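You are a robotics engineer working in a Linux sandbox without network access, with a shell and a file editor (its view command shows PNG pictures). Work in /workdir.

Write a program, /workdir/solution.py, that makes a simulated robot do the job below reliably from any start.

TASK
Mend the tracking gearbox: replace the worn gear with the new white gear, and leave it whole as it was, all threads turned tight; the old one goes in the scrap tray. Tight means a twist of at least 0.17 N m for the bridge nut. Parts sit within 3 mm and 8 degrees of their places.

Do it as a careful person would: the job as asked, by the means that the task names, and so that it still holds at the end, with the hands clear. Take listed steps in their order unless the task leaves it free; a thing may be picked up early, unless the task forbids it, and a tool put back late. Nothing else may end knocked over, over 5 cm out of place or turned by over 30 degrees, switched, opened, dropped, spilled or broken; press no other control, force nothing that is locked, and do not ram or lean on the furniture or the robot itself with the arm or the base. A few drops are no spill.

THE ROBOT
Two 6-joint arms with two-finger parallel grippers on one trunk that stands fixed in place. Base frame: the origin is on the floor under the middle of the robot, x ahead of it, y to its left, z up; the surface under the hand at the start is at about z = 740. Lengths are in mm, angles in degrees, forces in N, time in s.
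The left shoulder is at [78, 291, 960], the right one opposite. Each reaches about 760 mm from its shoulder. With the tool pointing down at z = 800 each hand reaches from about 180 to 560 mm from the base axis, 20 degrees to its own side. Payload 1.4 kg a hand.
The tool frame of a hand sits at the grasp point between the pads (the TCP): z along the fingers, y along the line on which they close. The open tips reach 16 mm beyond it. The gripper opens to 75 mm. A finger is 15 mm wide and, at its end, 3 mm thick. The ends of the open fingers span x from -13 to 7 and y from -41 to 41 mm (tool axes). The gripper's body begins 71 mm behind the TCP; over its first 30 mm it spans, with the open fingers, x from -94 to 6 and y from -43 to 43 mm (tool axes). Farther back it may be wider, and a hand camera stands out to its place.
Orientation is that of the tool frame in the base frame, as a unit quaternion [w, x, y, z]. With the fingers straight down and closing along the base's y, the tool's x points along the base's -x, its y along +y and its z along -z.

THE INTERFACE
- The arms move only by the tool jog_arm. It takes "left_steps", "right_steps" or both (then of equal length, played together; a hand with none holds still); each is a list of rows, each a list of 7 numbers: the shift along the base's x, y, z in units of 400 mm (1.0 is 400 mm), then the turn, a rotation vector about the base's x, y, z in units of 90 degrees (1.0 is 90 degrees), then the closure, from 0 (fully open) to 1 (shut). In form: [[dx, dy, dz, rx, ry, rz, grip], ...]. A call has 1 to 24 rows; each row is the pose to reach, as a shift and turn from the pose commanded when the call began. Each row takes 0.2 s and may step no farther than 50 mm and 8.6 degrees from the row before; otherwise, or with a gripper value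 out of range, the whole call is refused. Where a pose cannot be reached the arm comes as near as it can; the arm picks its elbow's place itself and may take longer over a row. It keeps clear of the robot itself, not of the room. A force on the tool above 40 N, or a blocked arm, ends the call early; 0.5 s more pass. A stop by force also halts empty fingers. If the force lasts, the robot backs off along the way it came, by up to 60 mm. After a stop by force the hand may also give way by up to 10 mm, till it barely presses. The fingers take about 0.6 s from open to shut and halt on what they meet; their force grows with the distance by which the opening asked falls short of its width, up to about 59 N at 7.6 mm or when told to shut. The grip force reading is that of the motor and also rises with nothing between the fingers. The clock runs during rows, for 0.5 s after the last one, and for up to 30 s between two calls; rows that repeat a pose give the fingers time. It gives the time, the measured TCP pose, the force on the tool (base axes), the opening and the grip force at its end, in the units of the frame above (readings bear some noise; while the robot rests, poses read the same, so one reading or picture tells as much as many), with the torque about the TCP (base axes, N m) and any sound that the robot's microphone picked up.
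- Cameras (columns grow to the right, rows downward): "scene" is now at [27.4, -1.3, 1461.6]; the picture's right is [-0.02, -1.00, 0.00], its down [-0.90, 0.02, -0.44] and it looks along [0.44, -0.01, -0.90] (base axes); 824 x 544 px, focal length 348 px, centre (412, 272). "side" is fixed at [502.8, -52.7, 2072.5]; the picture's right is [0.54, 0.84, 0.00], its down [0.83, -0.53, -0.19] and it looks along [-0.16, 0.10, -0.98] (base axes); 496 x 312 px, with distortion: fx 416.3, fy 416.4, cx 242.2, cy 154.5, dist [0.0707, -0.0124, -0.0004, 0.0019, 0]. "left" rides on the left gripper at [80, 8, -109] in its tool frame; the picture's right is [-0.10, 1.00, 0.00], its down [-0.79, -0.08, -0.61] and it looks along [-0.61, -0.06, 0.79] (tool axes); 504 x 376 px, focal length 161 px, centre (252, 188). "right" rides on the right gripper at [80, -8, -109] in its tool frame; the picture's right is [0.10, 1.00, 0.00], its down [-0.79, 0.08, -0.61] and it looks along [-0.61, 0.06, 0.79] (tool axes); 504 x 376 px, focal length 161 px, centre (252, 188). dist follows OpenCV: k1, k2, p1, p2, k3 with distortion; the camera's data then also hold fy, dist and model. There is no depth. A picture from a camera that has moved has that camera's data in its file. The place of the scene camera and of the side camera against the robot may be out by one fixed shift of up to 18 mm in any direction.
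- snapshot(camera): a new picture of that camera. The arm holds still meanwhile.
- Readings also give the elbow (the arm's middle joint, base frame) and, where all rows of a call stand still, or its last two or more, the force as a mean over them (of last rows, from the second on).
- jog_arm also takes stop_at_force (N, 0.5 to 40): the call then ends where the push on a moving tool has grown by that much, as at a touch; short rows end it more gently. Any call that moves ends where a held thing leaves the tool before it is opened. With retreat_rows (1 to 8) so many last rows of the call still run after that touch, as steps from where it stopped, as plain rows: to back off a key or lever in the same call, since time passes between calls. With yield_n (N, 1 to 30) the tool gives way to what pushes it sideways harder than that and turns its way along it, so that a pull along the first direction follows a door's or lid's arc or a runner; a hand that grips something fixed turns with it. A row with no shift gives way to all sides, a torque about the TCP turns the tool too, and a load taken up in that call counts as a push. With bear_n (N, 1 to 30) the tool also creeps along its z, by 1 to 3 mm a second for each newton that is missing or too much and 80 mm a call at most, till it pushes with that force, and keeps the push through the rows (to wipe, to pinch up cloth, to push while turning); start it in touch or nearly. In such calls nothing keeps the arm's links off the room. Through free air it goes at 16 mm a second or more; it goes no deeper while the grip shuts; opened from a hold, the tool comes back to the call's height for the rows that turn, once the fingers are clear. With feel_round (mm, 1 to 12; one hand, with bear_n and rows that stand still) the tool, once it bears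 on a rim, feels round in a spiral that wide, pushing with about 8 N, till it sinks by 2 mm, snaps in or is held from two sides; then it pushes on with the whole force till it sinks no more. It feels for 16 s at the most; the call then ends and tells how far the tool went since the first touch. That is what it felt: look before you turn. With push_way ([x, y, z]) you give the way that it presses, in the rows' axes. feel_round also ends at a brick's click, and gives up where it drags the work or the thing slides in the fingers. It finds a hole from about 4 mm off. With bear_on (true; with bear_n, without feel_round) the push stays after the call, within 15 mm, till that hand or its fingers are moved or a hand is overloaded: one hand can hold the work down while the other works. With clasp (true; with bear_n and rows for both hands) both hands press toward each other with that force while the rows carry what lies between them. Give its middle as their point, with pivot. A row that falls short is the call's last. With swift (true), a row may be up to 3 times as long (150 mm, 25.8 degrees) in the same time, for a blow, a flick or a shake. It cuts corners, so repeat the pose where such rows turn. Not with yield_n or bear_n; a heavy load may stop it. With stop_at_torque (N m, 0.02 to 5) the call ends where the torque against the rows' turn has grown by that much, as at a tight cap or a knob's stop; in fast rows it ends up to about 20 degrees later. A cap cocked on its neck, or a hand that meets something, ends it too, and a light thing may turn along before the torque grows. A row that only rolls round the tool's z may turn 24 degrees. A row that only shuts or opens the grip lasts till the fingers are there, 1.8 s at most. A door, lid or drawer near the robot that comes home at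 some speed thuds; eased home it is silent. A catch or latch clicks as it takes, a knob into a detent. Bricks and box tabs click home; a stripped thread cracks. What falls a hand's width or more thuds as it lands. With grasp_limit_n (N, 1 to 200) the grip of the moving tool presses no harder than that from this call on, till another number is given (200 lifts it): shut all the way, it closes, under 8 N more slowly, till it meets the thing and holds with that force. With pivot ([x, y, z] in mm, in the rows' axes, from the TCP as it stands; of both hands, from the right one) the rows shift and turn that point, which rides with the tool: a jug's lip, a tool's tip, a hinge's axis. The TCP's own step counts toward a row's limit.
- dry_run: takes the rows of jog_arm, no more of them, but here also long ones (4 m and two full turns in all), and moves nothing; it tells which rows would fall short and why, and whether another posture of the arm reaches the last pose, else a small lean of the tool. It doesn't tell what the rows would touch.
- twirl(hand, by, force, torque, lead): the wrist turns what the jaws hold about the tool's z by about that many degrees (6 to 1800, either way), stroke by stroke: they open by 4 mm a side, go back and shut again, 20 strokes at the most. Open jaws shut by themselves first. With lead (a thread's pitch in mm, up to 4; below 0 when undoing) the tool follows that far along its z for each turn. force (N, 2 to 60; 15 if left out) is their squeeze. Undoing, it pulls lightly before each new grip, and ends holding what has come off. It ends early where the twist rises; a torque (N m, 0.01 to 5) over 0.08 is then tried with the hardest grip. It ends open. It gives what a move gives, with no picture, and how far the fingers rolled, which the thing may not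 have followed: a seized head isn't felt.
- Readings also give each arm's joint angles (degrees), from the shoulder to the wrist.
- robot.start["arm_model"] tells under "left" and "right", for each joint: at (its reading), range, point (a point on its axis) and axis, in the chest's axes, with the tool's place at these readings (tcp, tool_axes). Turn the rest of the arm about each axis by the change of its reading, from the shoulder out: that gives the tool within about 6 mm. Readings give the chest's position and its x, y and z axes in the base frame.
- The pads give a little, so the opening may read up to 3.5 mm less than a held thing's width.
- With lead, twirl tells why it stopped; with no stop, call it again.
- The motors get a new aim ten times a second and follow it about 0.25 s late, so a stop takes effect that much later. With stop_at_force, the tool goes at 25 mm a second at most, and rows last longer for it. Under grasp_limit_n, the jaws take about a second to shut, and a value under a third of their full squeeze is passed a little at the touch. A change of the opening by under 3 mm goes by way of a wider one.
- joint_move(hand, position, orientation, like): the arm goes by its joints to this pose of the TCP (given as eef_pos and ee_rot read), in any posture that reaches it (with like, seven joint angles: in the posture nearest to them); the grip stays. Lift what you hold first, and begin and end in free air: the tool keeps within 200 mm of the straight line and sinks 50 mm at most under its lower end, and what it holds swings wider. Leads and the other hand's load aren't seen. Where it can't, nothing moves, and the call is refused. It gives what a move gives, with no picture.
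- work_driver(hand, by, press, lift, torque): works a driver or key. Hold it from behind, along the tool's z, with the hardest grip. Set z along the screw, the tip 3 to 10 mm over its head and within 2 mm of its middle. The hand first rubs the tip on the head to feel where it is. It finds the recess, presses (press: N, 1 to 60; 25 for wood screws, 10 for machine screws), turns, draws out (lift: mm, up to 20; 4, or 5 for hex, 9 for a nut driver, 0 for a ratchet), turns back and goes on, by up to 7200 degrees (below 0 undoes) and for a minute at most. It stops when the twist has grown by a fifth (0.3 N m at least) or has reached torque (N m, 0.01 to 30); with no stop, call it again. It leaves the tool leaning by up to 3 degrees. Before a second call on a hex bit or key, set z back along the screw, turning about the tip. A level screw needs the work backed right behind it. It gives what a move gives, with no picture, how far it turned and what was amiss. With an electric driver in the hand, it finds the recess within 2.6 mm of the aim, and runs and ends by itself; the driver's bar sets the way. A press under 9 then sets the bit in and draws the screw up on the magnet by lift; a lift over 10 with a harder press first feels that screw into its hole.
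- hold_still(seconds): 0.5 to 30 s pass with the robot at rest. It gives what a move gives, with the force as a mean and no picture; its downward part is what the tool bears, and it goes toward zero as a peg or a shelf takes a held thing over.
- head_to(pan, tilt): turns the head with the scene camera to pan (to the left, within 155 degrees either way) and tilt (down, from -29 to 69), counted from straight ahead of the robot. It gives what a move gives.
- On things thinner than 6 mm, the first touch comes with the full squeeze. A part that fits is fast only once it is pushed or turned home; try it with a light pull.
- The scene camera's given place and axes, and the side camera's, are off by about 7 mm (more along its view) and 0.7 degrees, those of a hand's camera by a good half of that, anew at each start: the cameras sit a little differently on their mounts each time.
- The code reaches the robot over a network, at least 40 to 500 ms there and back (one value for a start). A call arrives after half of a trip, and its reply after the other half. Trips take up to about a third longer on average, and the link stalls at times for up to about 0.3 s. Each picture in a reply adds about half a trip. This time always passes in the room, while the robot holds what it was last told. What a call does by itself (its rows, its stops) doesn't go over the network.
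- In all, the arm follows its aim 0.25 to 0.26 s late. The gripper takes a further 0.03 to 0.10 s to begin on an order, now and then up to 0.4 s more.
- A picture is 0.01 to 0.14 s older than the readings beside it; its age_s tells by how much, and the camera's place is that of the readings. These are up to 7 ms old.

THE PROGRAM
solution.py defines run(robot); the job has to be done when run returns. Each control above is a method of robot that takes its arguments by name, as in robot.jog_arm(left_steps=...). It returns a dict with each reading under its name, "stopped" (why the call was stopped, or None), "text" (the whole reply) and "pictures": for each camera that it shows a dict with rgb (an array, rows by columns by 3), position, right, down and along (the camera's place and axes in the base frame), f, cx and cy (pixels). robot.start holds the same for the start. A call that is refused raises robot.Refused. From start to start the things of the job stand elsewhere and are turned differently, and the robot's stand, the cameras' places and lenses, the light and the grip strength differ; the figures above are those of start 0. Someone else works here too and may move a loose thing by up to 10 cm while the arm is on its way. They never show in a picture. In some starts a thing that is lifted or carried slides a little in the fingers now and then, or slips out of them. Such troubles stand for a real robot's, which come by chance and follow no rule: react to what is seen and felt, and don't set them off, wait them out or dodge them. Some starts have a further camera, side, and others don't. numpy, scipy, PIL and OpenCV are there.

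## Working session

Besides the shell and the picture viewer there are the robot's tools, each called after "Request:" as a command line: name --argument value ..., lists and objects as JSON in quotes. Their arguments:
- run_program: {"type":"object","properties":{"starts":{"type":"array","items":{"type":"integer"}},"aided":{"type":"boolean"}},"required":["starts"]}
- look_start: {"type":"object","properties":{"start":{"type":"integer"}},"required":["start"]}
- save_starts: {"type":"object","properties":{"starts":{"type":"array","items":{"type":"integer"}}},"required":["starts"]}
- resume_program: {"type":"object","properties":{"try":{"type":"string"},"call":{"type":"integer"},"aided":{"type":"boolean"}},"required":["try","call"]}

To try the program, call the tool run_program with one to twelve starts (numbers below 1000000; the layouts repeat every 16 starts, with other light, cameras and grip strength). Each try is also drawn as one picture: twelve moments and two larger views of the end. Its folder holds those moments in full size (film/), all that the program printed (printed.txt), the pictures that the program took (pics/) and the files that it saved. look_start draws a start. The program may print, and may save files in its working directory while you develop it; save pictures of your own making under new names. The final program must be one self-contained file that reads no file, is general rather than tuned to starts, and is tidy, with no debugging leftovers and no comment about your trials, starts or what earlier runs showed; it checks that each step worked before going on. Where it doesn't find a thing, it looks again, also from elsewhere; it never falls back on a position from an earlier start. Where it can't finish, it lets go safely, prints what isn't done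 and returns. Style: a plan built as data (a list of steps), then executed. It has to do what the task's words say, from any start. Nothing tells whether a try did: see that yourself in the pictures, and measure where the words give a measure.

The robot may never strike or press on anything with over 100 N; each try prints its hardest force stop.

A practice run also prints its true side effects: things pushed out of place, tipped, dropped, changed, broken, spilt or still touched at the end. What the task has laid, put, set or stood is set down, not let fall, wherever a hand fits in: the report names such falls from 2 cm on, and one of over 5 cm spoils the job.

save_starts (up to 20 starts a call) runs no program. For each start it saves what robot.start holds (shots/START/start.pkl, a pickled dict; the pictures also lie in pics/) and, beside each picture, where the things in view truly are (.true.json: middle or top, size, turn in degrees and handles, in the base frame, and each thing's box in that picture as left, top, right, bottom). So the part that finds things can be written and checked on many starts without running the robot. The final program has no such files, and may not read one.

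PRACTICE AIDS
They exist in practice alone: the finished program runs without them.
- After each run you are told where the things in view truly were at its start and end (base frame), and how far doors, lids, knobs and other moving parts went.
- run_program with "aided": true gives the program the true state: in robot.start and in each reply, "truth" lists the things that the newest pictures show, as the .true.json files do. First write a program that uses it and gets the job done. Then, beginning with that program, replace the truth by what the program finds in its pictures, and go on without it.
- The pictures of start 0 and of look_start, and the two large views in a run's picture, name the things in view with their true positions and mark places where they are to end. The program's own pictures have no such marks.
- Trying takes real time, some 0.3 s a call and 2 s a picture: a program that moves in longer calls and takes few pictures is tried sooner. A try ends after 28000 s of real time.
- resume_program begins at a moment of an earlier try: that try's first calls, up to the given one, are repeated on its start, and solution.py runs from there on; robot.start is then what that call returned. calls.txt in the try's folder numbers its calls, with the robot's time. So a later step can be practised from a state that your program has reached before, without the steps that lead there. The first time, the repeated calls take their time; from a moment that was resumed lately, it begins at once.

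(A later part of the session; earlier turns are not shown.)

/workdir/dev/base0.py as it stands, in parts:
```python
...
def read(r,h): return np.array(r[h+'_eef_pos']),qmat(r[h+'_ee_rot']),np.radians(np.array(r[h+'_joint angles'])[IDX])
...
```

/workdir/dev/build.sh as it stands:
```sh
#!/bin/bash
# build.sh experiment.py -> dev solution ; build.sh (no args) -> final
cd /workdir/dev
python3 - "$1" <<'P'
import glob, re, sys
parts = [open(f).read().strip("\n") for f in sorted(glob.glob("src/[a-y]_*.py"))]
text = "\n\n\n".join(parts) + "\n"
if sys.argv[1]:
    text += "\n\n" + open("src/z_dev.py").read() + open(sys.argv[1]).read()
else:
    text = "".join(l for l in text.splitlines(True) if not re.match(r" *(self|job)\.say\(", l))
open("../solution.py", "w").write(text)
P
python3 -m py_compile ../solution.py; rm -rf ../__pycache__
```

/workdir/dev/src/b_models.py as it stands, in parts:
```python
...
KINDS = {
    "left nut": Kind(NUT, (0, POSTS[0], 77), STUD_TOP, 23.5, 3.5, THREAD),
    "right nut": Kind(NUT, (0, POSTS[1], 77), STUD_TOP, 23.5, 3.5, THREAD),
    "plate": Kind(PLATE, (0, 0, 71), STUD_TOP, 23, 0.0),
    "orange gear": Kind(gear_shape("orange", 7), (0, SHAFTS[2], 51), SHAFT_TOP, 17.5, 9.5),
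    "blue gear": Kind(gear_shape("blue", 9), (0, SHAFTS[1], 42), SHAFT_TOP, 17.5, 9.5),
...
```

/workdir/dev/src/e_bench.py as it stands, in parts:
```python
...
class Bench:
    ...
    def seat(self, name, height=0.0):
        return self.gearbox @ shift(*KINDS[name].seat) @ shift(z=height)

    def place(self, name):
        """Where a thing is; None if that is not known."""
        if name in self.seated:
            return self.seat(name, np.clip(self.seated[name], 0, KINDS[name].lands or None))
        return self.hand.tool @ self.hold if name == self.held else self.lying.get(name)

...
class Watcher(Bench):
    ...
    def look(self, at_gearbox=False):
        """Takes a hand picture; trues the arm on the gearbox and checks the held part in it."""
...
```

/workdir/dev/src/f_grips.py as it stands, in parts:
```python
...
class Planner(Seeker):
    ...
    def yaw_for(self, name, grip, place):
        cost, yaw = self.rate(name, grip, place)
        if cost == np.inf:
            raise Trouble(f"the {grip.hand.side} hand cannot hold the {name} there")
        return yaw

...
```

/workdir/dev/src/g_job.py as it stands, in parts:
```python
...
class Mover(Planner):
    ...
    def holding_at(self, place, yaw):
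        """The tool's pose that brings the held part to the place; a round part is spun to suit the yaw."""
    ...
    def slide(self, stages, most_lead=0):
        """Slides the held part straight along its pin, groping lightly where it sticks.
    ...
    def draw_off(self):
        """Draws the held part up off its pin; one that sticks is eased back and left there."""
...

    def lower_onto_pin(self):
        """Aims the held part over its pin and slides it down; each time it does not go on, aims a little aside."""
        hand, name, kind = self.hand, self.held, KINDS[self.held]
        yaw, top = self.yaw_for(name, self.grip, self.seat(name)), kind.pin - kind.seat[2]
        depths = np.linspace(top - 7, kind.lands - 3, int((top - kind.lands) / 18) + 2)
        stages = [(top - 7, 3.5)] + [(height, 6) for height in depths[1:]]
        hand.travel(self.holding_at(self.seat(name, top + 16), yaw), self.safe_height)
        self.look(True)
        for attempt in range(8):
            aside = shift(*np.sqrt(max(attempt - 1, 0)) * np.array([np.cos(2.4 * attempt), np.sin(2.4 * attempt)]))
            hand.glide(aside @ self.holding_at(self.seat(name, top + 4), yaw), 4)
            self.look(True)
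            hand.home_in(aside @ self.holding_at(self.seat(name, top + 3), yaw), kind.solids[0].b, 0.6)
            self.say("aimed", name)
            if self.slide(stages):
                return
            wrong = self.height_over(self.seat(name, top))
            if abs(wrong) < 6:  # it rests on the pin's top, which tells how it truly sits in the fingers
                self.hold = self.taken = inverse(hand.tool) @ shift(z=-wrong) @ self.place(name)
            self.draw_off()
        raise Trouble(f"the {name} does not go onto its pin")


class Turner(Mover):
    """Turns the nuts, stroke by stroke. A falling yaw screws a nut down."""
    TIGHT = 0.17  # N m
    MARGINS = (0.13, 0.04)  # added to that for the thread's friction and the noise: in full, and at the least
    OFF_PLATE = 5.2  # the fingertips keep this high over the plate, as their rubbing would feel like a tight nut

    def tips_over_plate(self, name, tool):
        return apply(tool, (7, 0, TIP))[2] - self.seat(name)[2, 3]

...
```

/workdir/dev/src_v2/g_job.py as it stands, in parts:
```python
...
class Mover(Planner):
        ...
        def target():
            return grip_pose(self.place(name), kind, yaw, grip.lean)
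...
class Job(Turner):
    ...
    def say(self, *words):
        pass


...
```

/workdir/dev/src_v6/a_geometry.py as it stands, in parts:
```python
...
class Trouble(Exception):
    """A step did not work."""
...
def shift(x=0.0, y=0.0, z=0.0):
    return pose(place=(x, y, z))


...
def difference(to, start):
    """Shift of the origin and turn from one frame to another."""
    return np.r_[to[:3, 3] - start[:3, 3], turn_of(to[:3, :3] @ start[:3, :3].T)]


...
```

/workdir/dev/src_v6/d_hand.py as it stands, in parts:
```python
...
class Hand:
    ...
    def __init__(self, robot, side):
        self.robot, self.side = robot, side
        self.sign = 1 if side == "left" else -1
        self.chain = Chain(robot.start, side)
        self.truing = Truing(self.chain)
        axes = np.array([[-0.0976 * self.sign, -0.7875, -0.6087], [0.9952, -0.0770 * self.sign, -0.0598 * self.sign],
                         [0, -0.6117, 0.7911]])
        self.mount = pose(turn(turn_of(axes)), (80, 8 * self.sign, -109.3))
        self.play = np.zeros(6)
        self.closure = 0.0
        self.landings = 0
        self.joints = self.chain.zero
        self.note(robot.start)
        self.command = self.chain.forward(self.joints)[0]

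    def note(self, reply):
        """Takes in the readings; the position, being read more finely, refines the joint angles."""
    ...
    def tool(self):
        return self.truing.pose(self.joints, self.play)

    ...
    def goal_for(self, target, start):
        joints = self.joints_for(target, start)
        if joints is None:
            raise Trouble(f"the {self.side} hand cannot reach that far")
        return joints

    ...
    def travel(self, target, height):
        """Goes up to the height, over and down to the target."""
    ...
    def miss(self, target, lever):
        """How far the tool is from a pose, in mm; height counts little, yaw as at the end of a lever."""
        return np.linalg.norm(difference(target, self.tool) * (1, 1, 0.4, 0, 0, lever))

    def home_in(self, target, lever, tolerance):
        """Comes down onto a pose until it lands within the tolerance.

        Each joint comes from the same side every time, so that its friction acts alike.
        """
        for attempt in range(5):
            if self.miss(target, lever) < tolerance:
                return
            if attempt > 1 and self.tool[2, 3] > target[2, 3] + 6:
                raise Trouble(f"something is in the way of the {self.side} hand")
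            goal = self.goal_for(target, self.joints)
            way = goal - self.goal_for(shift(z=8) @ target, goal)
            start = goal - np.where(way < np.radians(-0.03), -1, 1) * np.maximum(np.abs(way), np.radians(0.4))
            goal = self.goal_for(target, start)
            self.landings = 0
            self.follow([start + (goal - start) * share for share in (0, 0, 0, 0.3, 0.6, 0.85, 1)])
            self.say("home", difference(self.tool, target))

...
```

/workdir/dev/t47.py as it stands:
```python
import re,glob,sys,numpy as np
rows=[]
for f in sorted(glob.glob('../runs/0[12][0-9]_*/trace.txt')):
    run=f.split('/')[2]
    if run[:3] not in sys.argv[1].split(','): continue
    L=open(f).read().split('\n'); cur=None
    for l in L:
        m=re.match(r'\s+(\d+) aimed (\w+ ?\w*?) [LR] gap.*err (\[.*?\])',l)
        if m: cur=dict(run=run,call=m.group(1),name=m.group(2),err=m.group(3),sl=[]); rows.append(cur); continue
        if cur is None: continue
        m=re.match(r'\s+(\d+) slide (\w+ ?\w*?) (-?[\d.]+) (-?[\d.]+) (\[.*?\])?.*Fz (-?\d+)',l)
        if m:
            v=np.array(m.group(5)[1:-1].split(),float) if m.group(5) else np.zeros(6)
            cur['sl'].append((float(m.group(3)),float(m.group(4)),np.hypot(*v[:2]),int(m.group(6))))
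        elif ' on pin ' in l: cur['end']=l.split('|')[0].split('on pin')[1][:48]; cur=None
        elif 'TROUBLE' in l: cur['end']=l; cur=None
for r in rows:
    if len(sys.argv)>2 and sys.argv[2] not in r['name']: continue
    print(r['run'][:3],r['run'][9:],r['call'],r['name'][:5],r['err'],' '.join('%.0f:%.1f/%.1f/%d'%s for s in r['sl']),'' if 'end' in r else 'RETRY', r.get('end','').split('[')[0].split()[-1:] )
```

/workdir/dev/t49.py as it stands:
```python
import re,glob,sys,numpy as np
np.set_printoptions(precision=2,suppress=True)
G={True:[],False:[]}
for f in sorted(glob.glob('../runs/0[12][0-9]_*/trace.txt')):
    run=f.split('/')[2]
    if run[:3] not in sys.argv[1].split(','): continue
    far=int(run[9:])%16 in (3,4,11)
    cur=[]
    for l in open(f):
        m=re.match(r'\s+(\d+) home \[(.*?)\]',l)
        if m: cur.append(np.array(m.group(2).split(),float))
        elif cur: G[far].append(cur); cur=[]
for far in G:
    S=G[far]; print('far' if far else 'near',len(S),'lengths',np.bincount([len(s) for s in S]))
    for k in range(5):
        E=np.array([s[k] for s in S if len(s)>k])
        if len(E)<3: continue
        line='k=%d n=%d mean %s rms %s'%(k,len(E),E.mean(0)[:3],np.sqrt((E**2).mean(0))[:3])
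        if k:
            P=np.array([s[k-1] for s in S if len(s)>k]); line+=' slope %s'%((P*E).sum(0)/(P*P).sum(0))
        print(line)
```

```bash
cd /workdir/dev; cp -r src src_v7pre; python3 - <<'E'
import re
p='src/d_hand.py'; s=open(p).read()
old='''        for attempt in range(5):
            if self.miss(target, lever) < tolerance:
                return
            if attempt > 1 and self.tool[2, 3] > target[2, 3] + 6:
'''
new='''        self.landings = 0
        for attempt in range(5):
            if self.miss(target, lever) < tolerance:
                return
            if attempt > 1 and self.tool[2, 3] > target[2, 3] + 6 and self.load < -3.5:
'''
assert old in s; s=s.replace(old,new)
old='''            goal = self.goal_for(target, start)
            self.landings = 0
'''
assert old in s; s=s.replace(old,'''            goal = self.goal_for(target, start)
''')
open(p,'w').write(s)
p='src/g_job.py'; s=open(p).read()
a=s.index('    def lower_onto_pin(self):'); b=s.index('class Turner')
s=s[:a]+'''    def is_in_line(self):
        """Whether a fresh picture has the held part in line with its pin."""
        self.look(True)
        self.say("in line", self.held, difference(self.place(self.held), self.seat(self.held)))
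        return np.linalg.norm(difference(self.place(self.held), self.seat(self.held))[:2]) < 3

    def lower_onto_pin(self):
        """Aims the held part over its pin and slides it down; each time it does not go on, aims a little aside.

        A nut that has skidded off beside its stud sinks nearly as deep as one on it, so it gets less slack.
        """
        hand, name, kind = self.hand, self.held, KINDS[self.held]
        yaw, top = self.yaw_for(name, self.grip, self.seat(name)), kind.pin - kind.seat[2]
        depths = np.linspace(top - 7, kind.lands - 3, int((top - kind.lands) / 18) + 2)
        stages = [(top - 7, 3.5)] + [(height, 4.5 if kind.lands else 6) for height in depths[1:]]
        hand.travel(self.holding_at(self.seat(name, top + 20), yaw), self.safe_height)
        for attempt in range(6):
            aside = shift(*np.sqrt(max(attempt - 1, 0)) * np.array([np.cos(2.4 * attempt), np.sin(2.4 * attempt)]))
            for above, tolerance in ((9, 1.5), (3, 0.6)):
                self.look(True)
                hand.home_in(aside @ self.holding_at(self.seat(name, top + above), yaw), kind.solids[0].b, tolerance)
            self.say("aimed", name)
            if self.slide(stages) and self.is_in_line():
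                return
            self.draw_off()
        raise Trouble(f"the {name} does not go onto its pin")


'''+s[b:]
open(p,'w').write(s)
E
grep -n "taken" src/*.py; ./build.sh exp/full.py
```

```text
src/e_bench.py:19:        self.taken = None        # the same as expected from gripping it
src/e_bench.py:155:        guess = hand.tool @ self.taken
src/e_bench.py:160:        self.say("hold", self.held, share, difference(inverse(hand.tool) @ place, self.taken), slid_share, difference(inverse(hand.tool) @ slid, self.taken))
src/e_bench.py:162:            self.hold = self.taken = inverse(hand.tool) @ slid
src/g_job.py:48:        self.held, self.hold, self.taken = name, hold, hold
src/z_dev.py:16:                if not line.startswith(("stops so far", "time:", "left_", "right_", "chest", "head pan", "taken", "left joints", "right joints")): print("   NOTE", DEV["calls"], line[:300])
```

Request:
run_program --starts '[155,163,132,179,195,148,164,203,219,140,137,133]' --aided true

```text
start 155: the program ran to its end; ended at 1595 s after 882 calls; force stops 0; side effects: none; picture: runs/024_start155/film.png
truly, at the start (base frame, mm): white gear middle [392.0, -71.0, 757.0], turned -90.0 degrees; blue gear middle [525.0, 46.0, 800.0], turned -86.0 degrees; orange gear middle [525.0, 9.0, 809.0], turned -86.0 degrees; bridge plate middle [525.0, 60.0, 823.0], turned -90.0 degrees; bridge nut middle [525.0, 165.0, 833.0], turned -90.0 degrees; bridge nut middle [525.0, -45.0, 833.0], turned -90.0 degrees; worn gear middle [525.0, 84.0, 791.0], turned -86.0 degrees; scrap tray top [545.0, -153.0, 753.0], turned 148.0 degrees; gearbox chassis middle [525.0, 60.0, 794.0], turned -90.0 degrees; gearbox board middle [555.0, 60.0, 749.0], turned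 -90.0 degrees; scrap tray middle [545.0, -153.0, 761.0], turned 148.0 degrees
truly, at the end (base frame, mm): white gear middle [528.0, 85.0, 791.0], turned -74.0 degrees; blue gear middle [527.0, 47.0, 800.0], turned -88.0 degrees; orange gear middle [527.0, 10.0, 809.0], turned -85.0 degrees; bridge plate middle [528.0, 61.0, 823.0], turned -91.0 degrees; bridge nut middle [529.0, 166.0, 833.0], turned -59.0 degrees; bridge nut middle [526.0, -44.0, 833.0], turned -53.0 degrees; worn gear middle [550.0, -154.0, 762.0], turned -93.0 degrees; scrap tray top [545.0, -153.0, 753.0], turned 148.0 degrees; scrap tray middle [545.0, -153.0, 761.0], turned 148.0 degrees; gearbox chassis middle [528.0, 61.0, 794.0], turned -91.0 degrees
The gearbox is mended. 1595.3 None

start 163: the program ran to its end; ended at 1598 s after 893 calls; force stops 0; side effects: none; picture: runs/024_start163/film.png
truly, at the start (base frame, mm): white gear middle [390.0, 133.0, 757.0], turned 74.0 degrees; blue gear middle [525.0, 96.0, 800.0], turned -86.0 degrees; orange gear middle [525.0, 59.0, 809.0], turned -86.0 degrees; bridge plate middle [525.0, 110.0, 823.0], turned -90.0 degrees; bridge nut middle [525.0, 215.0, 833.0], turned -90.0 degrees; bridge nut middle [525.0, 5.0, 833.0], turned -90.0 degrees; worn gear middle [525.0, 134.0, 791.0], turned -86.0 degrees; scrap tray top [478.0, -175.0, 753.0], turned -97.0 degrees; scrap tray middle [478.0, -175.0, 761.0], turned -97.0 degrees; gearbox chassis middle [525.0, 110.0, 794.0], turned -90.0 degrees; gearbox board middle [555.0, 110.0, 749.0], turned -90.0 degrees
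truly, at the end (base frame, mm): white gear middle [527.0, 134.0, 791.0], turned 80.0 degrees; blue gear middle [526.0, 97.0, 800.0], turned -86.0 degrees; orange gear middle [525.0, 59.0, 809.0], turned -87.0 degrees; bridge plate middle [526.0, 110.0, 823.0], turned -91.0 degrees; bridge nut middle [528.0, 215.0, 833.0], turned -118.0 degrees; bridge nut middle [525.0, 5.0, 833.0], turned -72.0 degrees; worn gear middle [478.0, -177.0, 762.0], turned -116.0 degrees; scrap tray top [478.0, -175.0, 753.0], turned -97.0 degrees; scrap tray middle [478.0, -175.0, 761.0], turned -97.0 degrees; gearbox chassis middle [527.0, 110.0, 794.0], turned -91.0 degrees; gearbox board middle [555.0, 110.0, 749.0], turned -90.0 degrees
The gearbox is mended. 1597.7 None

start 132: the program ran to its end; ended at 1957 s after 889 calls; force stops 0; side effects: none; picture: runs/024_start132/film.png
truly, at the start (base frame, mm): white gear middle [354.0, 167.0, 758.0], turned 148.0 degrees; blue gear middle [475.0, 96.0, 800.0], turned -86.0 degrees; orange gear middle [475.0, 59.0, 809.0], turned -86.0 degrees; bridge plate middle [475.0, 110.0, 823.0], turned -90.0 degrees; bridge nut middle [475.0, 215.0, 833.0], turned -90.0 degrees; bridge nut middle [475.0, 5.0, 833.0], turned -90.0 degrees; worn gear middle [475.0, 134.0, 791.0], turned -86.0 degrees; scrap tray top [530.0, -120.0, 753.0], turned -90.0 degrees; gearbox chassis middle [475.0, 110.0, 794.0], turned -90.0 degrees; gearbox board middle [505.0, 110.0, 749.0], turned -90.0 degrees; scrap tray middle [530.0, -120.0, 761.0], turned -90.0 degrees
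truly, at the end (base frame, mm): white gear middle [476.0, 134.0, 791.0], turned 150.0 degrees; blue gear middle [475.0, 97.0, 800.0], turned -87.0 degrees; orange gear middle [474.0, 59.0, 809.0], turned -86.0 degrees; bridge plate middle [476.0, 111.0, 823.0], turned -91.0 degrees; bridge nut middle [477.0, 215.0, 833.0], turned -120.0 degrees; bridge nut middle [474.0, 5.0, 833.0], turned -12.0 degrees; worn gear middle [532.0, -123.0, 762.0], turned -91.0 degrees; scrap tray top [530.0, -120.0, 753.0], turned -90.0 degrees; gearbox chassis middle [476.0, 110.0, 794.0], turned -91.0 degrees; scrap tray middle [530.0, -120.0, 761.0], turned -90.0 degrees; gearbox board middle [505.0, 110.0, 749.0], turned -90.0 degrees
The gearbox is mended. 1956.9 [(455, 'the plate is not between the fingers')]

start 179: the program ran to its end; ended at 1669 s after 920 calls; force stops 0; side effects: none; picture: runs/024_start179/film.png
truly, at the start (base frame, mm): white gear middle [390.0, 133.0, 757.0], turned 74.0 degrees; blue gear middle [525.0, 96.0, 800.0], turned -86.0 degrees; orange gear middle [525.0, 59.0, 809.0], turned -86.0 degrees; bridge plate middle [525.0, 110.0, 823.0], turned -90.0 degrees; bridge nut middle [525.0, 215.0, 833.0], turned -90.0 degrees; bridge nut middle [525.0, 5.0, 833.0], turned -90.0 degrees; worn gear middle [525.0, 134.0, 791.0], turned -86.0 degrees; scrap tray top [478.0, -175.0, 753.0], turned -97.0 degrees; gearbox chassis middle [525.0, 110.0, 794.0], turned -90.0 degrees; scrap tray middle [478.0, -175.0, 761.0], turned -97.0 degrees; gearbox board middle [555.0, 110.0, 749.0], turned -90.0 degrees
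truly, at the end (base frame, mm): white gear middle [526.0, 134.0, 791.0], turned 78.0 degrees; blue gear middle [525.0, 97.0, 800.0], turned -87.0 degrees; orange gear middle [525.0, 59.0, 809.0], turned -87.0 degrees; bridge plate middle [526.0, 111.0, 823.0], turned -91.0 degrees; bridge nut middle [527.0, 215.0, 833.0], turned -115.0 degrees; bridge nut middle [524.0, 5.0, 833.0], turned -128.0 degrees; worn gear middle [480.0, -176.0, 762.0], turned -123.0 degrees; scrap tray top [478.0, -175.0, 753.0], turned -97.0 degrees; scrap tray middle [478.0, -175.0, 761.0], turned -97.0 degrees; gearbox chassis middle [525.0, 110.0, 794.0], turned -91.0 degrees; gearbox board middle [555.0, 110.0, 749.0], turned -90.0 degrees
The gearbox is mended. 1669.2 None

start 195: the program ran to its end; ended at 1719 s after 975 calls; force stops 0; side effects: none; picture: runs/024_start195/film.png
truly, at the start (base frame, mm): white gear middle [390.0, 133.0, 757.0], turned 74.0 degrees; blue gear middle [525.0, 97.0, 800.0], turned -86.0 degrees; orange gear middle [525.0, 59.0, 809.0], turned -86.0 degrees; bridge plate middle [525.0, 110.0, 823.0], turned -90.0 degrees; bridge nut middle [525.0, 215.0, 833.0], turned -90.0 degrees; bridge nut middle [525.0, 5.0, 833.0], turned -90.0 degrees; worn gear middle [525.0, 134.0, 791.0], turned -86.0 degrees; scrap tray top [478.0, -175.0, 753.0], turned -97.0 degrees; gearbox chassis middle [525.0, 110.0, 794.0], turned -90.0 degrees; scrap tray middle [478.0, -175.0, 761.0], turned -97.0 degrees; gearbox board middle [555.0, 110.0, 749.0], turned -90.0 degrees
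truly, at the end (base frame, mm): white gear middle [527.0, 134.0, 791.0], turned 79.0 degrees; blue gear middle [526.0, 97.0, 800.0], turned -88.0 degrees; orange gear middle [525.0, 60.0, 809.0], turned -88.0 degrees; bridge plate middle [526.0, 110.0, 823.0], turned -91.0 degrees; bridge nut middle [528.0, 216.0, 833.0], turned -120.0 degrees; bridge nut middle [524.0, 6.0, 833.0], turned -131.0 degrees; worn gear middle [479.0, -173.0, 762.0], turned -116.0 degrees; scrap tray top [478.0, -175.0, 753.0], turned -97.0 degrees; scrap tray middle [478.0, -175.0, 761.0], turned -97.0 degrees; gearbox chassis middle [526.0, 111.0, 794.0], turned -91.0 degrees; gearbox board middle [555.0, 110.0, 749.0], turned -90.0 degrees
The gearbox is mended. 1719.1 None

start 148: the program ran to its end; ended at 1317 s after 798 calls; force stops 0; side effects: none; picture: runs/024_start148/film.png
truly, at the start (base frame, mm): white gear middle [354.0, 167.0, 758.0], turned 148.0 degrees; blue gear middle [475.0, 97.0, 800.0], turned -86.0 degrees; orange gear middle [475.0, 59.0, 809.0], turned -86.0 degrees; bridge plate middle [475.0, 110.0, 823.0], turned -90.0 degrees; bridge nut middle [475.0, 215.0, 833.0], turned -90.0 degrees; bridge nut middle [475.0, 5.0, 833.0], turned -90.0 degrees; worn gear middle [475.0, 134.0, 791.0], turned -86.0 degrees; scrap tray top [530.0, -120.0, 753.0], turned -90.0 degrees; gearbox chassis middle [475.0, 110.0, 794.0], turned -90.0 degrees; gearbox board middle [505.0, 110.0, 749.0], turned -90.0 degrees; scrap tray middle [530.0, -120.0, 761.0], turned -90.0 degrees
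truly, at the end (base frame, mm): white gear middle [476.0, 134.0, 791.0], turned 149.0 degrees; blue gear middle [475.0, 97.0, 800.0], turned -85.0 degrees; orange gear middle [474.0, 59.0, 809.0], turned -86.0 degrees; bridge plate middle [475.0, 110.0, 823.0], turned -91.0 degrees; bridge nut middle [477.0, 215.0, 833.0], turned -122.0 degrees; bridge nut middle [474.0, 5.0, 833.0], turned -111.0 degrees; worn gear middle [533.0, -122.0, 762.0], turned -91.0 degrees; scrap tray top [530.0, -120.0, 753.0], turned -90.0 degrees; gearbox chassis middle [475.0, 110.0, 794.0], turned -91.0 degrees; gearbox board middle [505.0, 110.0, 749.0], turned -90.0 degrees; scrap tray middle [530.0, -120.0, 761.0], turned -90.0 degrees
The gearbox is mended. 1316.5 [(205, 'the left hand did not get there (stopped in row 9 (left hand): the held thing left the tool; the commanded pose is now the measured one)')]

start 164: the program ran to its end; ended at 1520 s after 851 calls; force stops 0; side effects: none; picture: runs/024_start164/film.png
truly, at the start (base frame, mm): white gear middle [354.0, 167.0, 758.0], turned 148.0 degrees; blue gear middle [475.0, 97.0, 800.0], turned -86.0 degrees; orange gear middle [475.0, 59.0, 809.0], turned -86.0 degrees; bridge plate middle [475.0, 110.0, 823.0], turned -90.0 degrees; bridge nut middle [475.0, 215.0, 833.0], turned -90.0 degrees; bridge nut middle [475.0, 5.0, 833.0], turned -90.0 degrees; worn gear middle [475.0, 134.0, 791.0], turned -86.0 degrees; scrap tray top [530.0, -120.0, 753.0], turned -90.0 degrees; gearbox chassis middle [475.0, 110.0, 794.0], turned -90.0 degrees; scrap tray middle [530.0, -120.0, 761.0], turned -90.0 degrees; gearbox board middle [505.0, 110.0, 749.0], turned -90.0 degrees
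truly, at the end (base frame, mm): white gear middle [475.0, 134.0, 791.0], turned 151.0 degrees; blue gear middle [474.0, 96.0, 800.0], turned -87.0 degrees; orange gear middle [474.0, 59.0, 809.0], turned -86.0 degrees; bridge plate middle [475.0, 110.0, 823.0], turned -90.0 degrees; bridge nut middle [475.0, 215.0, 833.0], turned -120.0 degrees; bridge nut middle [474.0, 5.0, 833.0], turned -92.0 degrees; worn gear middle [532.0, -122.0, 762.0], turned -89.0 degrees; scrap tray top [530.0, -120.0, 753.0], turned -90.0 degrees; gearbox chassis middle [475.0, 110.0, 794.0], turned -90.0 degrees; gearbox board middle [505.0, 110.0, 749.0], turned -90.0 degrees; scrap tray middle [530.0, -120.0, 761.0], turned -90.0 degrees
The gearbox is mended. 1519.8 None

start 203: the program ran to its end; ended at 1961 s after 955 calls; force stops 0; side effects: none; picture: runs/024_start203/film.png
truly, at the start (base frame, mm): white gear middle [392.0, -71.0, 757.0], turned -90.0 degrees; blue gear middle [525.0, 47.0, 800.0], turned -86.0 degrees; orange gear middle [525.0, 9.0, 809.0], turned -86.0 degrees; bridge plate middle [525.0, 60.0, 823.0], turned -90.0 degrees; bridge nut middle [525.0, 165.0, 833.0], turned -90.0 degrees; bridge nut middle [525.0, -45.0, 833.0], turned -90.0 degrees; worn gear middle [525.0, 84.0, 791.0], turned -86.0 degrees; scrap tray top [545.0, -153.0, 753.0], turned 148.0 degrees; gearbox chassis middle [525.0, 60.0, 794.0], turned -90.0 degrees; scrap tray middle [545.0, -153.0, 761.0], turned 148.0 degrees; gearbox board middle [555.0, 60.0, 749.0], turned -90.0 degrees
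truly, at the end (base frame, mm): white gear middle [525.0, 84.0, 791.0], turned -73.0 degrees; blue gear middle [525.0, 47.0, 800.0], turned -87.0 degrees; orange gear middle [524.0, 9.0, 809.0], turned -86.0 degrees; bridge plate middle [525.0, 59.0, 823.0], turned -90.0 degrees; bridge nut middle [526.0, 165.0, 833.0], turned -65.0 degrees; bridge nut middle [524.0, -45.0, 833.0], turned -53.0 degrees; worn gear middle [549.0, -153.0, 762.0], turned -93.0 degrees; scrap tray top [545.0, -153.0, 753.0], turned 148.0 degrees; scrap tray middle [545.0, -153.0, 761.0], turned 148.0 degrees; gearbox chassis middle [525.0, 60.0, 794.0], turned -90.0 degrees
The gearbox is mended. 1960.6 None

start 219: the program ran to its end; ended at 1620 s after 911 calls; force stops 0; side effects: none; picture: runs/024_start219/film.png
truly, at the start (base frame, mm): white gear middle [392.0, -71.0, 757.0], turned -90.0 degrees; blue gear middle [525.0, 46.0, 800.0], turned -86.0 degrees; orange gear middle [525.0, 9.0, 809.0], turned -86.0 degrees; bridge plate middle [525.0, 60.0, 823.0], turned -90.0 degrees; bridge nut middle [525.0, 165.0, 833.0], turned -90.0 degrees; bridge nut middle [525.0, -45.0, 833.0], turned -90.0 degrees; worn gear middle [525.0, 84.0, 791.0], turned -86.0 degrees; scrap tray top [545.0, -153.0, 753.0], turned 148.0 degrees; scrap tray middle [545.0, -153.0, 761.0], turned 148.0 degrees; gearbox chassis middle [525.0, 60.0, 794.0], turned -90.0 degrees; gearbox board middle [555.0, 60.0, 749.0], turned -90.0 degrees
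truly, at the end (base frame, mm): white gear middle [527.0, 84.0, 791.0], turned -74.0 degrees; blue gear middle [526.0, 46.0, 800.0], turned -85.0 degrees; orange gear middle [525.0, 9.0, 809.0], turned -85.0 degrees; bridge plate middle [526.0, 60.0, 823.0], turned -92.0 degrees; bridge nut middle [529.0, 165.0, 833.0], turned 86.0 degrees; bridge nut middle [524.0, -45.0, 833.0], turned -57.0 degrees; worn gear middle [549.0, -154.0, 762.0], turned -92.0 degrees; scrap tray top [545.0, -153.0, 753.0], turned 148.0 degrees; scrap tray middle [545.0, -153.0, 761.0], turned 148.0 degrees; gearbox chassis middle [526.0, 60.0, 794.0], turned -92.0 degrees
The gearbox is mended. 1619.9 [(202, 'the left nut is not between the fingers'), (240, 'the fingers do not get round the left nut'), (265, 'the fingers do not get round the left nut')]

start 140: the program ran to its end; ended at 1575 s after 959 calls; force stops 0; side effects: none; picture: runs/024_start140/film.png
truly, at the start (base frame, mm): white gear middle [242.0, -35.0, 757.0], turned 159.0 degrees; blue gear middle [375.0, -3.0, 800.0], turned -86.0 degrees; orange gear middle [375.0, -41.0, 809.0], turned -86.0 degrees; bridge plate middle [375.0, 10.0, 823.0], turned -90.0 degrees; bridge nut middle [375.0, 115.0, 833.0], turned -90.0 degrees; bridge nut middle [375.0, -95.0, 833.0], turned -90.0 degrees; worn gear middle [375.0, 34.0, 791.0], turned -86.0 degrees; scrap tray top [320.0, -253.0, 753.0], turned -158.0 degrees; gearbox chassis middle [375.0, 10.0, 794.0], turned -90.0 degrees; scrap tray middle [320.0, -253.0, 761.0], turned -158.0 degrees; gearbox board middle [405.0, 10.0, 749.0], turned -90.0 degrees; gearbox leaflet middle [691.0, -14.0, 873.0], turned -93.0 degrees
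truly, at the end (base frame, mm): white gear middle [377.0, 34.0, 791.0], turned 136.0 degrees; blue gear middle [377.0, -4.0, 800.0], turned -85.0 degrees; orange gear middle [377.0, -41.0, 809.0], turned -87.0 degrees; bridge plate middle [377.0, 9.0, 823.0], turned -90.0 degrees; bridge nut middle [376.0, 115.0, 833.0], turned -149.0 degrees; bridge nut middle [377.0, -95.0, 833.0], turned 26.0 degrees; worn gear middle [322.0, -252.0, 762.0], turned -123.0 degrees; scrap tray top [320.0, -253.0, 753.0], turned -158.0 degrees; scrap tray middle [320.0, -253.0, 761.0], turned -158.0 degrees; gearbox chassis middle [377.0, 10.0, 794.0], turned -90.0 degrees; gearbox board middle [405.0, 10.0, 749.0], turned -90.0 degrees; yellow lead middle [563.0, -448.0, 743.0]
The gearbox is mended. 1575.1 [(585, 'the plate is not where it was')]

start 137: the program ran to its end; ended at 1319 s after 745 calls; force stops 0; side effects: none; picture: runs/024_start137/film.png
truly, at the start (base frame, mm): white gear middle [306.0, -43.0, 758.0], turned 109.0 degrees; blue gear middle [425.0, 46.0, 800.0], turned -86.0 degrees; orange gear middle [425.0, 9.0, 809.0], turned -86.0 degrees; bridge plate middle [425.0, 60.0, 823.0], turned -90.0 degrees; bridge nut middle [425.0, 165.0, 833.0], turned -90.0 degrees; bridge nut middle [425.0, -45.0, 833.0], turned -90.0 degrees; worn gear middle [425.0, 84.0, 791.0], turned -86.0 degrees; scrap tray top [480.0, -170.0, 753.0], turned -90.0 degrees; gearbox chassis middle [425.0, 60.0, 794.0], turned -90.0 degrees; gearbox board middle [455.0, 60.0, 749.0], turned -90.0 degrees; scrap tray middle [480.0, -170.0, 761.0], turned -90.0 degrees
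truly, at the end (base frame, mm): white gear middle [427.0, 84.0, 791.0], turned 150.0 degrees; blue gear middle [427.0, 46.0, 800.0], turned -86.0 degrees; orange gear middle [426.0, 9.0, 809.0], turned -84.0 degrees; bridge plate middle [427.0, 60.0, 823.0], turned -90.0 degrees; bridge nut middle [426.0, 165.0, 833.0], turned -104.0 degrees; bridge nut middle [427.0, -45.0, 833.0], turned 19.0 degrees; worn gear middle [479.0, -171.0, 762.0], turned -83.0 degrees; scrap tray top [480.0, -170.0, 753.0], turned -90.0 degrees; scrap tray middle [480.0, -170.0, 761.0], turned -90.0 degrees; gearbox chassis middle [426.0, 60.0, 794.0], turned -90.0 degrees; gearbox board middle [455.0, 60.0, 749.0], turned -90.0 degrees; yellow lead middle [613.0, -398.0, 743.0]
The gearbox is mended. 1318.5 None

start 133: the program ran to its end; ended at 1552 s after 784 calls; force stops 0; side effects: none; picture: runs/024_start133/film.png
truly, at the start (base frame, mm): white gear middle [470.0, -38.0, 758.0], turned -60.0 degrees; blue gear middle [375.0, -53.0, 800.0], turned -86.0 degrees; orange gear middle [375.0, -91.0, 809.0], turned -86.0 degrees; bridge plate middle [375.0, -40.0, 823.0], turned -90.0 degrees; bridge nut middle [375.0, 65.0, 833.0], turned -90.0 degrees; bridge nut middle [375.0, -145.0, 833.0], turned -90.0 degrees; worn gear middle [375.0, -16.0, 791.0], turned -86.0 degrees; scrap tray top [308.0, -295.0, 753.0], turned 87.0 degrees; gearbox chassis middle [375.0, -40.0, 794.0], turned -90.0 degrees; scrap tray middle [308.0, -295.0, 761.0], turned 87.0 degrees; gearbox board middle [405.0, -40.0, 749.0], turned -90.0 degrees
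truly, at the end (base frame, mm): white gear middle [377.0, -16.0, 791.0], turned -52.0 degrees; blue gear middle [377.0, -53.0, 800.0], turned -89.0 degrees; orange gear middle [377.0, -91.0, 809.0], turned -59.0 degrees; bridge plate middle [377.0, -40.0, 823.0], turned -90.0 degrees; bridge nut middle [376.0, 65.0, 833.0], turned -84.0 degrees; bridge nut middle [377.0, -145.0, 833.0], turned 50.0 degrees; worn gear middle [308.0, -295.0, 762.0], turned -127.0 degrees; scrap tray top [308.0, -295.0, 753.0], turned 87.0 degrees; scrap tray middle [308.0, -295.0, 761.0], turned 87.0 degrees; gearbox chassis middle [377.0, -40.0, 794.0], turned -90.0 degrees; gearbox board middle [405.0, -40.0, 749.0], turned -90.0 degrees; yellow lead middle [563.0, -498.0, 743.0]
The gearbox is mended. 1552.0 [(383, 'the orange gear is not where it was')]
```

```bash
cd /workdir/dev; cp -r src src_v7; python3 t49.py 024; python3 t47.py 024 | grep RETRY | cut -c1-150; grep -h "in line" ../runs/024_*/trace.txt | sed -e 's/.*in line \([a-z]*\) *[a-z]* \[\(.*\)\] [LR] gap.*/\1 \2/' | awk '{d=sqrt($2*$2+$3*$3); printf "%s:%.1f/%.1f ", substr($1,1,2), d, $4} END {print ""}'; grep -B12 -A3 "TROUBLE" ../runs/024_start132/trace.txt | cut -c1-200
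```

```text
far 241 lengths [  0 105  47  30  12  47]
k=0 n=241 mean [-0.26  0.09  0.15] rms [1.   0.85 1.93]
k=1 n=136 mean [ 0.02 -0.    0.06] rms [1.06 0.71 2.  ] slope [-0.31 -0.16 -0.09 -0.22 -0.17 -0.42]
k=2 n=89 mean [-0.14 -0.03 -0.19] rms [0.94 0.74 1.75] slope [ 0.03  0.24  0.16  0.25  0.16 -0.1 ]
k=3 n=59 mean [ 0.   -0.19 -0.14] rms [0.77 0.74 1.53] slope [ 0.03  0.31  0.09  0.07 -0.08  0.22]
k=4 n=47 mean [-0.17  0.17 -0.21] rms [0.72 0.66 1.71] slope [0.09 0.19 0.   0.35 0.3  0.23]
near 64 lengths [ 0 32 16 12  2  2]
k=0 n=64 mean [-0.1   0.11  0.12] rms [0.66 0.78 1.33]
k=1 n=32 mean [-0.06 -0.12  0.11] rms [0.62 0.62 1.23] slope [-0.04 -0.03  0.01  0.01 -0.21 -0.08]
k=2 n=16 mean [-0.06 -0.11  0.21] rms [0.41 0.38 0.79] slope [ 0.16  0.17  0.12  0.07  0.34 -0.08]
k=3 n=4 mean [-0.1  -0.2  -0.57] rms [0.66 0.37 0.85] slope [0.68 0.05 0.   0.22 0.43 0.44]
024 137 384 orang [-0.2  0.9  0.2] 18:24.7/1.6/5 18:25.0/3.6/3 18:24.8/1.9/4 34:33.9/1.2/-2 RETRY []
024 148 326 white [-1.   0.2  0.3] 36:43.0/1.3/6 36:43.2/2.7/5 36:43.0/3.0/5 52:50.8/1.3/-2 RETRY []
024 155 473 orang [ 0.3 -0.8 -0.1] 18:25.0/3.5/2 18:24.8/2.8/3 18:25.1/4.1/5 34:36.0/2.5/-3 RETRY []
024 163 418 blue  [ 0.1 -0.1 -0.1] 27:31.7/0.4/1 27:33.1/3.6/5 27:33.0/3.6/4 43:45.3/2.4/0 RETRY []
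024 163 475 orang [ 0.4 -0.4 -0.2] 18:24.5/1.2/6 18:24.6/3.3/2 18:24.5/4.3/6 34:35.9/1.8/-2 RETRY []
024 164 368 white [-0.3  0.1  0.5] 36:42.8/1.1/6 36:42.8/2.6/6 36:42.9/3.2/5 52:49.0/0.6/-2 RETRY []
024 164 456 orang [ 0.1  0.8 -0.1] 18:24.4/1.2/5 18:24.6/3.5/6 18:24.5/1.0/2 34:36.9/3.5/0 RETRY []
024 179 722 right [ 0.5 -1.   2. ] 6:8.1/0.1/3 3:7.9/0.4/1 3:7.6/0.3/3 3:8.4/0.4/3 22:25.3/2.2/-3 RETRY []
024 195 494 orang [ 0.2  0.1 -0.1] 18:24.9/0.7/3 18:25.3/3.0/4 18:25.2/3.3/6 34:37.7/2.6/0 RETRY []
024 195 562 plate [ 1.1 -0.1  1.5] 12:19.3/2.7/2 12:19.2/3.0/2 12:19.9/4.8/2 28:37.3/5.4/-2 28:31.8/2.5/-1 RETRY []
024 203 436 white [-0.7 -0.5 -0.4] 36:42.7/2.8/3 36:42.7/3.4/5 36:42.8/3.5/4 52:50.2/1.4/-3 RETRY []
wh:0.2/0.4 bl:0.7/-0.3 or:0.7/0.2 pl:0.5/0.5 le:0.4/6.3 ri:0.6/5.7 wh:0.7/1.0 bl:0.6/-0.4 or:0.4/0.1 pl:0.4/0.8 le:1.2/5.6 ri:0.4/5.7 wh:0.3/-0.2 bl:0.5/0.2 or:0.4/0.2 pl:0.1/-0.2 le:0.3/5.9 ri:0.6/5.7 wh:0.7/-0.6 bl:0.3/-0.5 or:1.2/-0.4 pl:0.4/1.0 le:0.9/5.9 ri:0.2/6.1 wh:0.3/0.3 bl:0.9/0.3 or:0.7/-0.1 pl:0.4/0.0 le:0.4/5.8 ri:0.9/6.0 wh:0.7/0.1 bl:0.7/-0.4 or:0.0/1.9 pl:0.5/0.8 le:0.6/5.8 ri:0.4/5.9 wh:0.5/1.6 bl:0.4/-0.0 or:0.7/0.1 pl:0.7/0.9 le:0.9/5.6 ri:0.8/6.5 wh:0.3/0.3 bl:0.5/-0.1 or:1.1/0.1 pl:1.2/0.4 le:0.9/5.8 ri:0.9/5.7 wh:0.4/2.9 bl:0.6/0.1 or:0.7/0.1 pl:0.9/1.7 le:0.1/6.0 ri:1.4/7.2 wh:0.4/0.6 bl:0.0/0.3 or:0.4/0.4 pl:0.1/0.4 le:0.7/5.7 ri:0.5/6.3 wh:0.4/0.1 bl:0.4/-0.6 or:1.1/-0.5 pl:0.5/1.3 le:0.5/6.0 ri:0.4/7.0 wh:0.5/-0.1 bl:0.4/-0.3 or:0.3/-0.3 pl:0.9/1.3 le:0.3/5.6 ri:0.0/6.1 
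  440 true  236 0.89  [ 0.2  0.7  0.1  0.  -0.2  0. ] L gap 17.6 Fz 3 Mz -0.03 | chassis moved [0. 0. 0.] yaw 0 tilt 0
  440 in line orange gear [ 0.3 -0.6  0.2 -0.3 -0.6  4.6] L gap 17.6 Fz 3 Mz -0.03 | true [  0 -52  60] yaw -86 tilt 1 err [0.2 0.5 0.2] mytilt 0.7
  445 true  311 0.89  [-0.3 -1.1  0.2  0.1  0.2 -0.1] L gap 31.6 Fz -2 Mz 0.01 | chassis moved [0. 0. 0.] yaw 0 tilt 0
  445 on pin orange gear 0.79 [ 0.2 -0.3  0.1  0.   0.1 -0. ] L gap 31.6 Fz -2 Mz 0.01 | true [  0 -52  60] yaw -86 tilt 0 err [-0.  1.  0.] mytilt 0.0
MARK 10 put the orange gear back: call 445, sim 967 s, real 1188 s
  448 true  220 0.88  [-0.8  0.4  0.6 -0.   0.4  0.1] L gap 36.7 Fz 1 Mz -0.01 | chassis moved [0. 0. 0.] yaw 0 tilt 0
  448 confirm plate True 1.0 L gap 36.7 Fz 1 Mz -0.01 | true [  3 179   3] yaw -1 tilt 0 err [-1.  -0.3  0.2] mytilt 0.0
  448 reach plate [  2.7  -1.  -39.3  -0.3   0.5  -0.6] L gap 36.7 Fz 1 Mz -0.01 | true [  3 179   3] yaw -1 tilt 0 err [-1.  -0.3  0.2] mytilt 0.0
  452 true  124 0.81  [-0.3 -0.  -0.5 -0.1  0.1 -0. ] L gap 36.7 Fz 3 Mz 0.01 | chassis moved [0. 0. 0.] yaw 0 tilt 0
  452 confirm plate True 1.0 L gap 36.7 Fz 3 Mz 0.01 | true [  3 179   3] yaw -1 tilt 0 err [-1.1 -0.1  0.3] mytilt 0.0
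  452 reach plate [ 0.8  0.8 -1.5  0.1  0.3 -0.1] L gap 36.7 Fz 3 Mz 0.01 | true [  3 179   3] yaw -1 tilt 0 err [-1.1 -0.1  0.3] mytilt 0.0
   NOTE 454 stopped in row 18 (left hand): the held thing left the tool; the commanded pose is now the measured one
TROUBLE 455 Trouble('the plate is not between the fingers')
MARK trouble: call 455, sim 986 s, real 1213 s
  461 review  298 0.89 [-0.1 -0.3  0.  -0.  -0.  -0.3] L gap 14.0 Fz 1 Mz 0.02 | chassis moved [0. 0. 0.] yaw 0 tilt 0
  465 true  339 0.89  [-0.8  0.7  1.3  0.  -0.1  0.2] L gap 74.9 Fz -0 Mz -0.05 | chassis moved [0. 0. 0.] yaw 0 tilt 0
```

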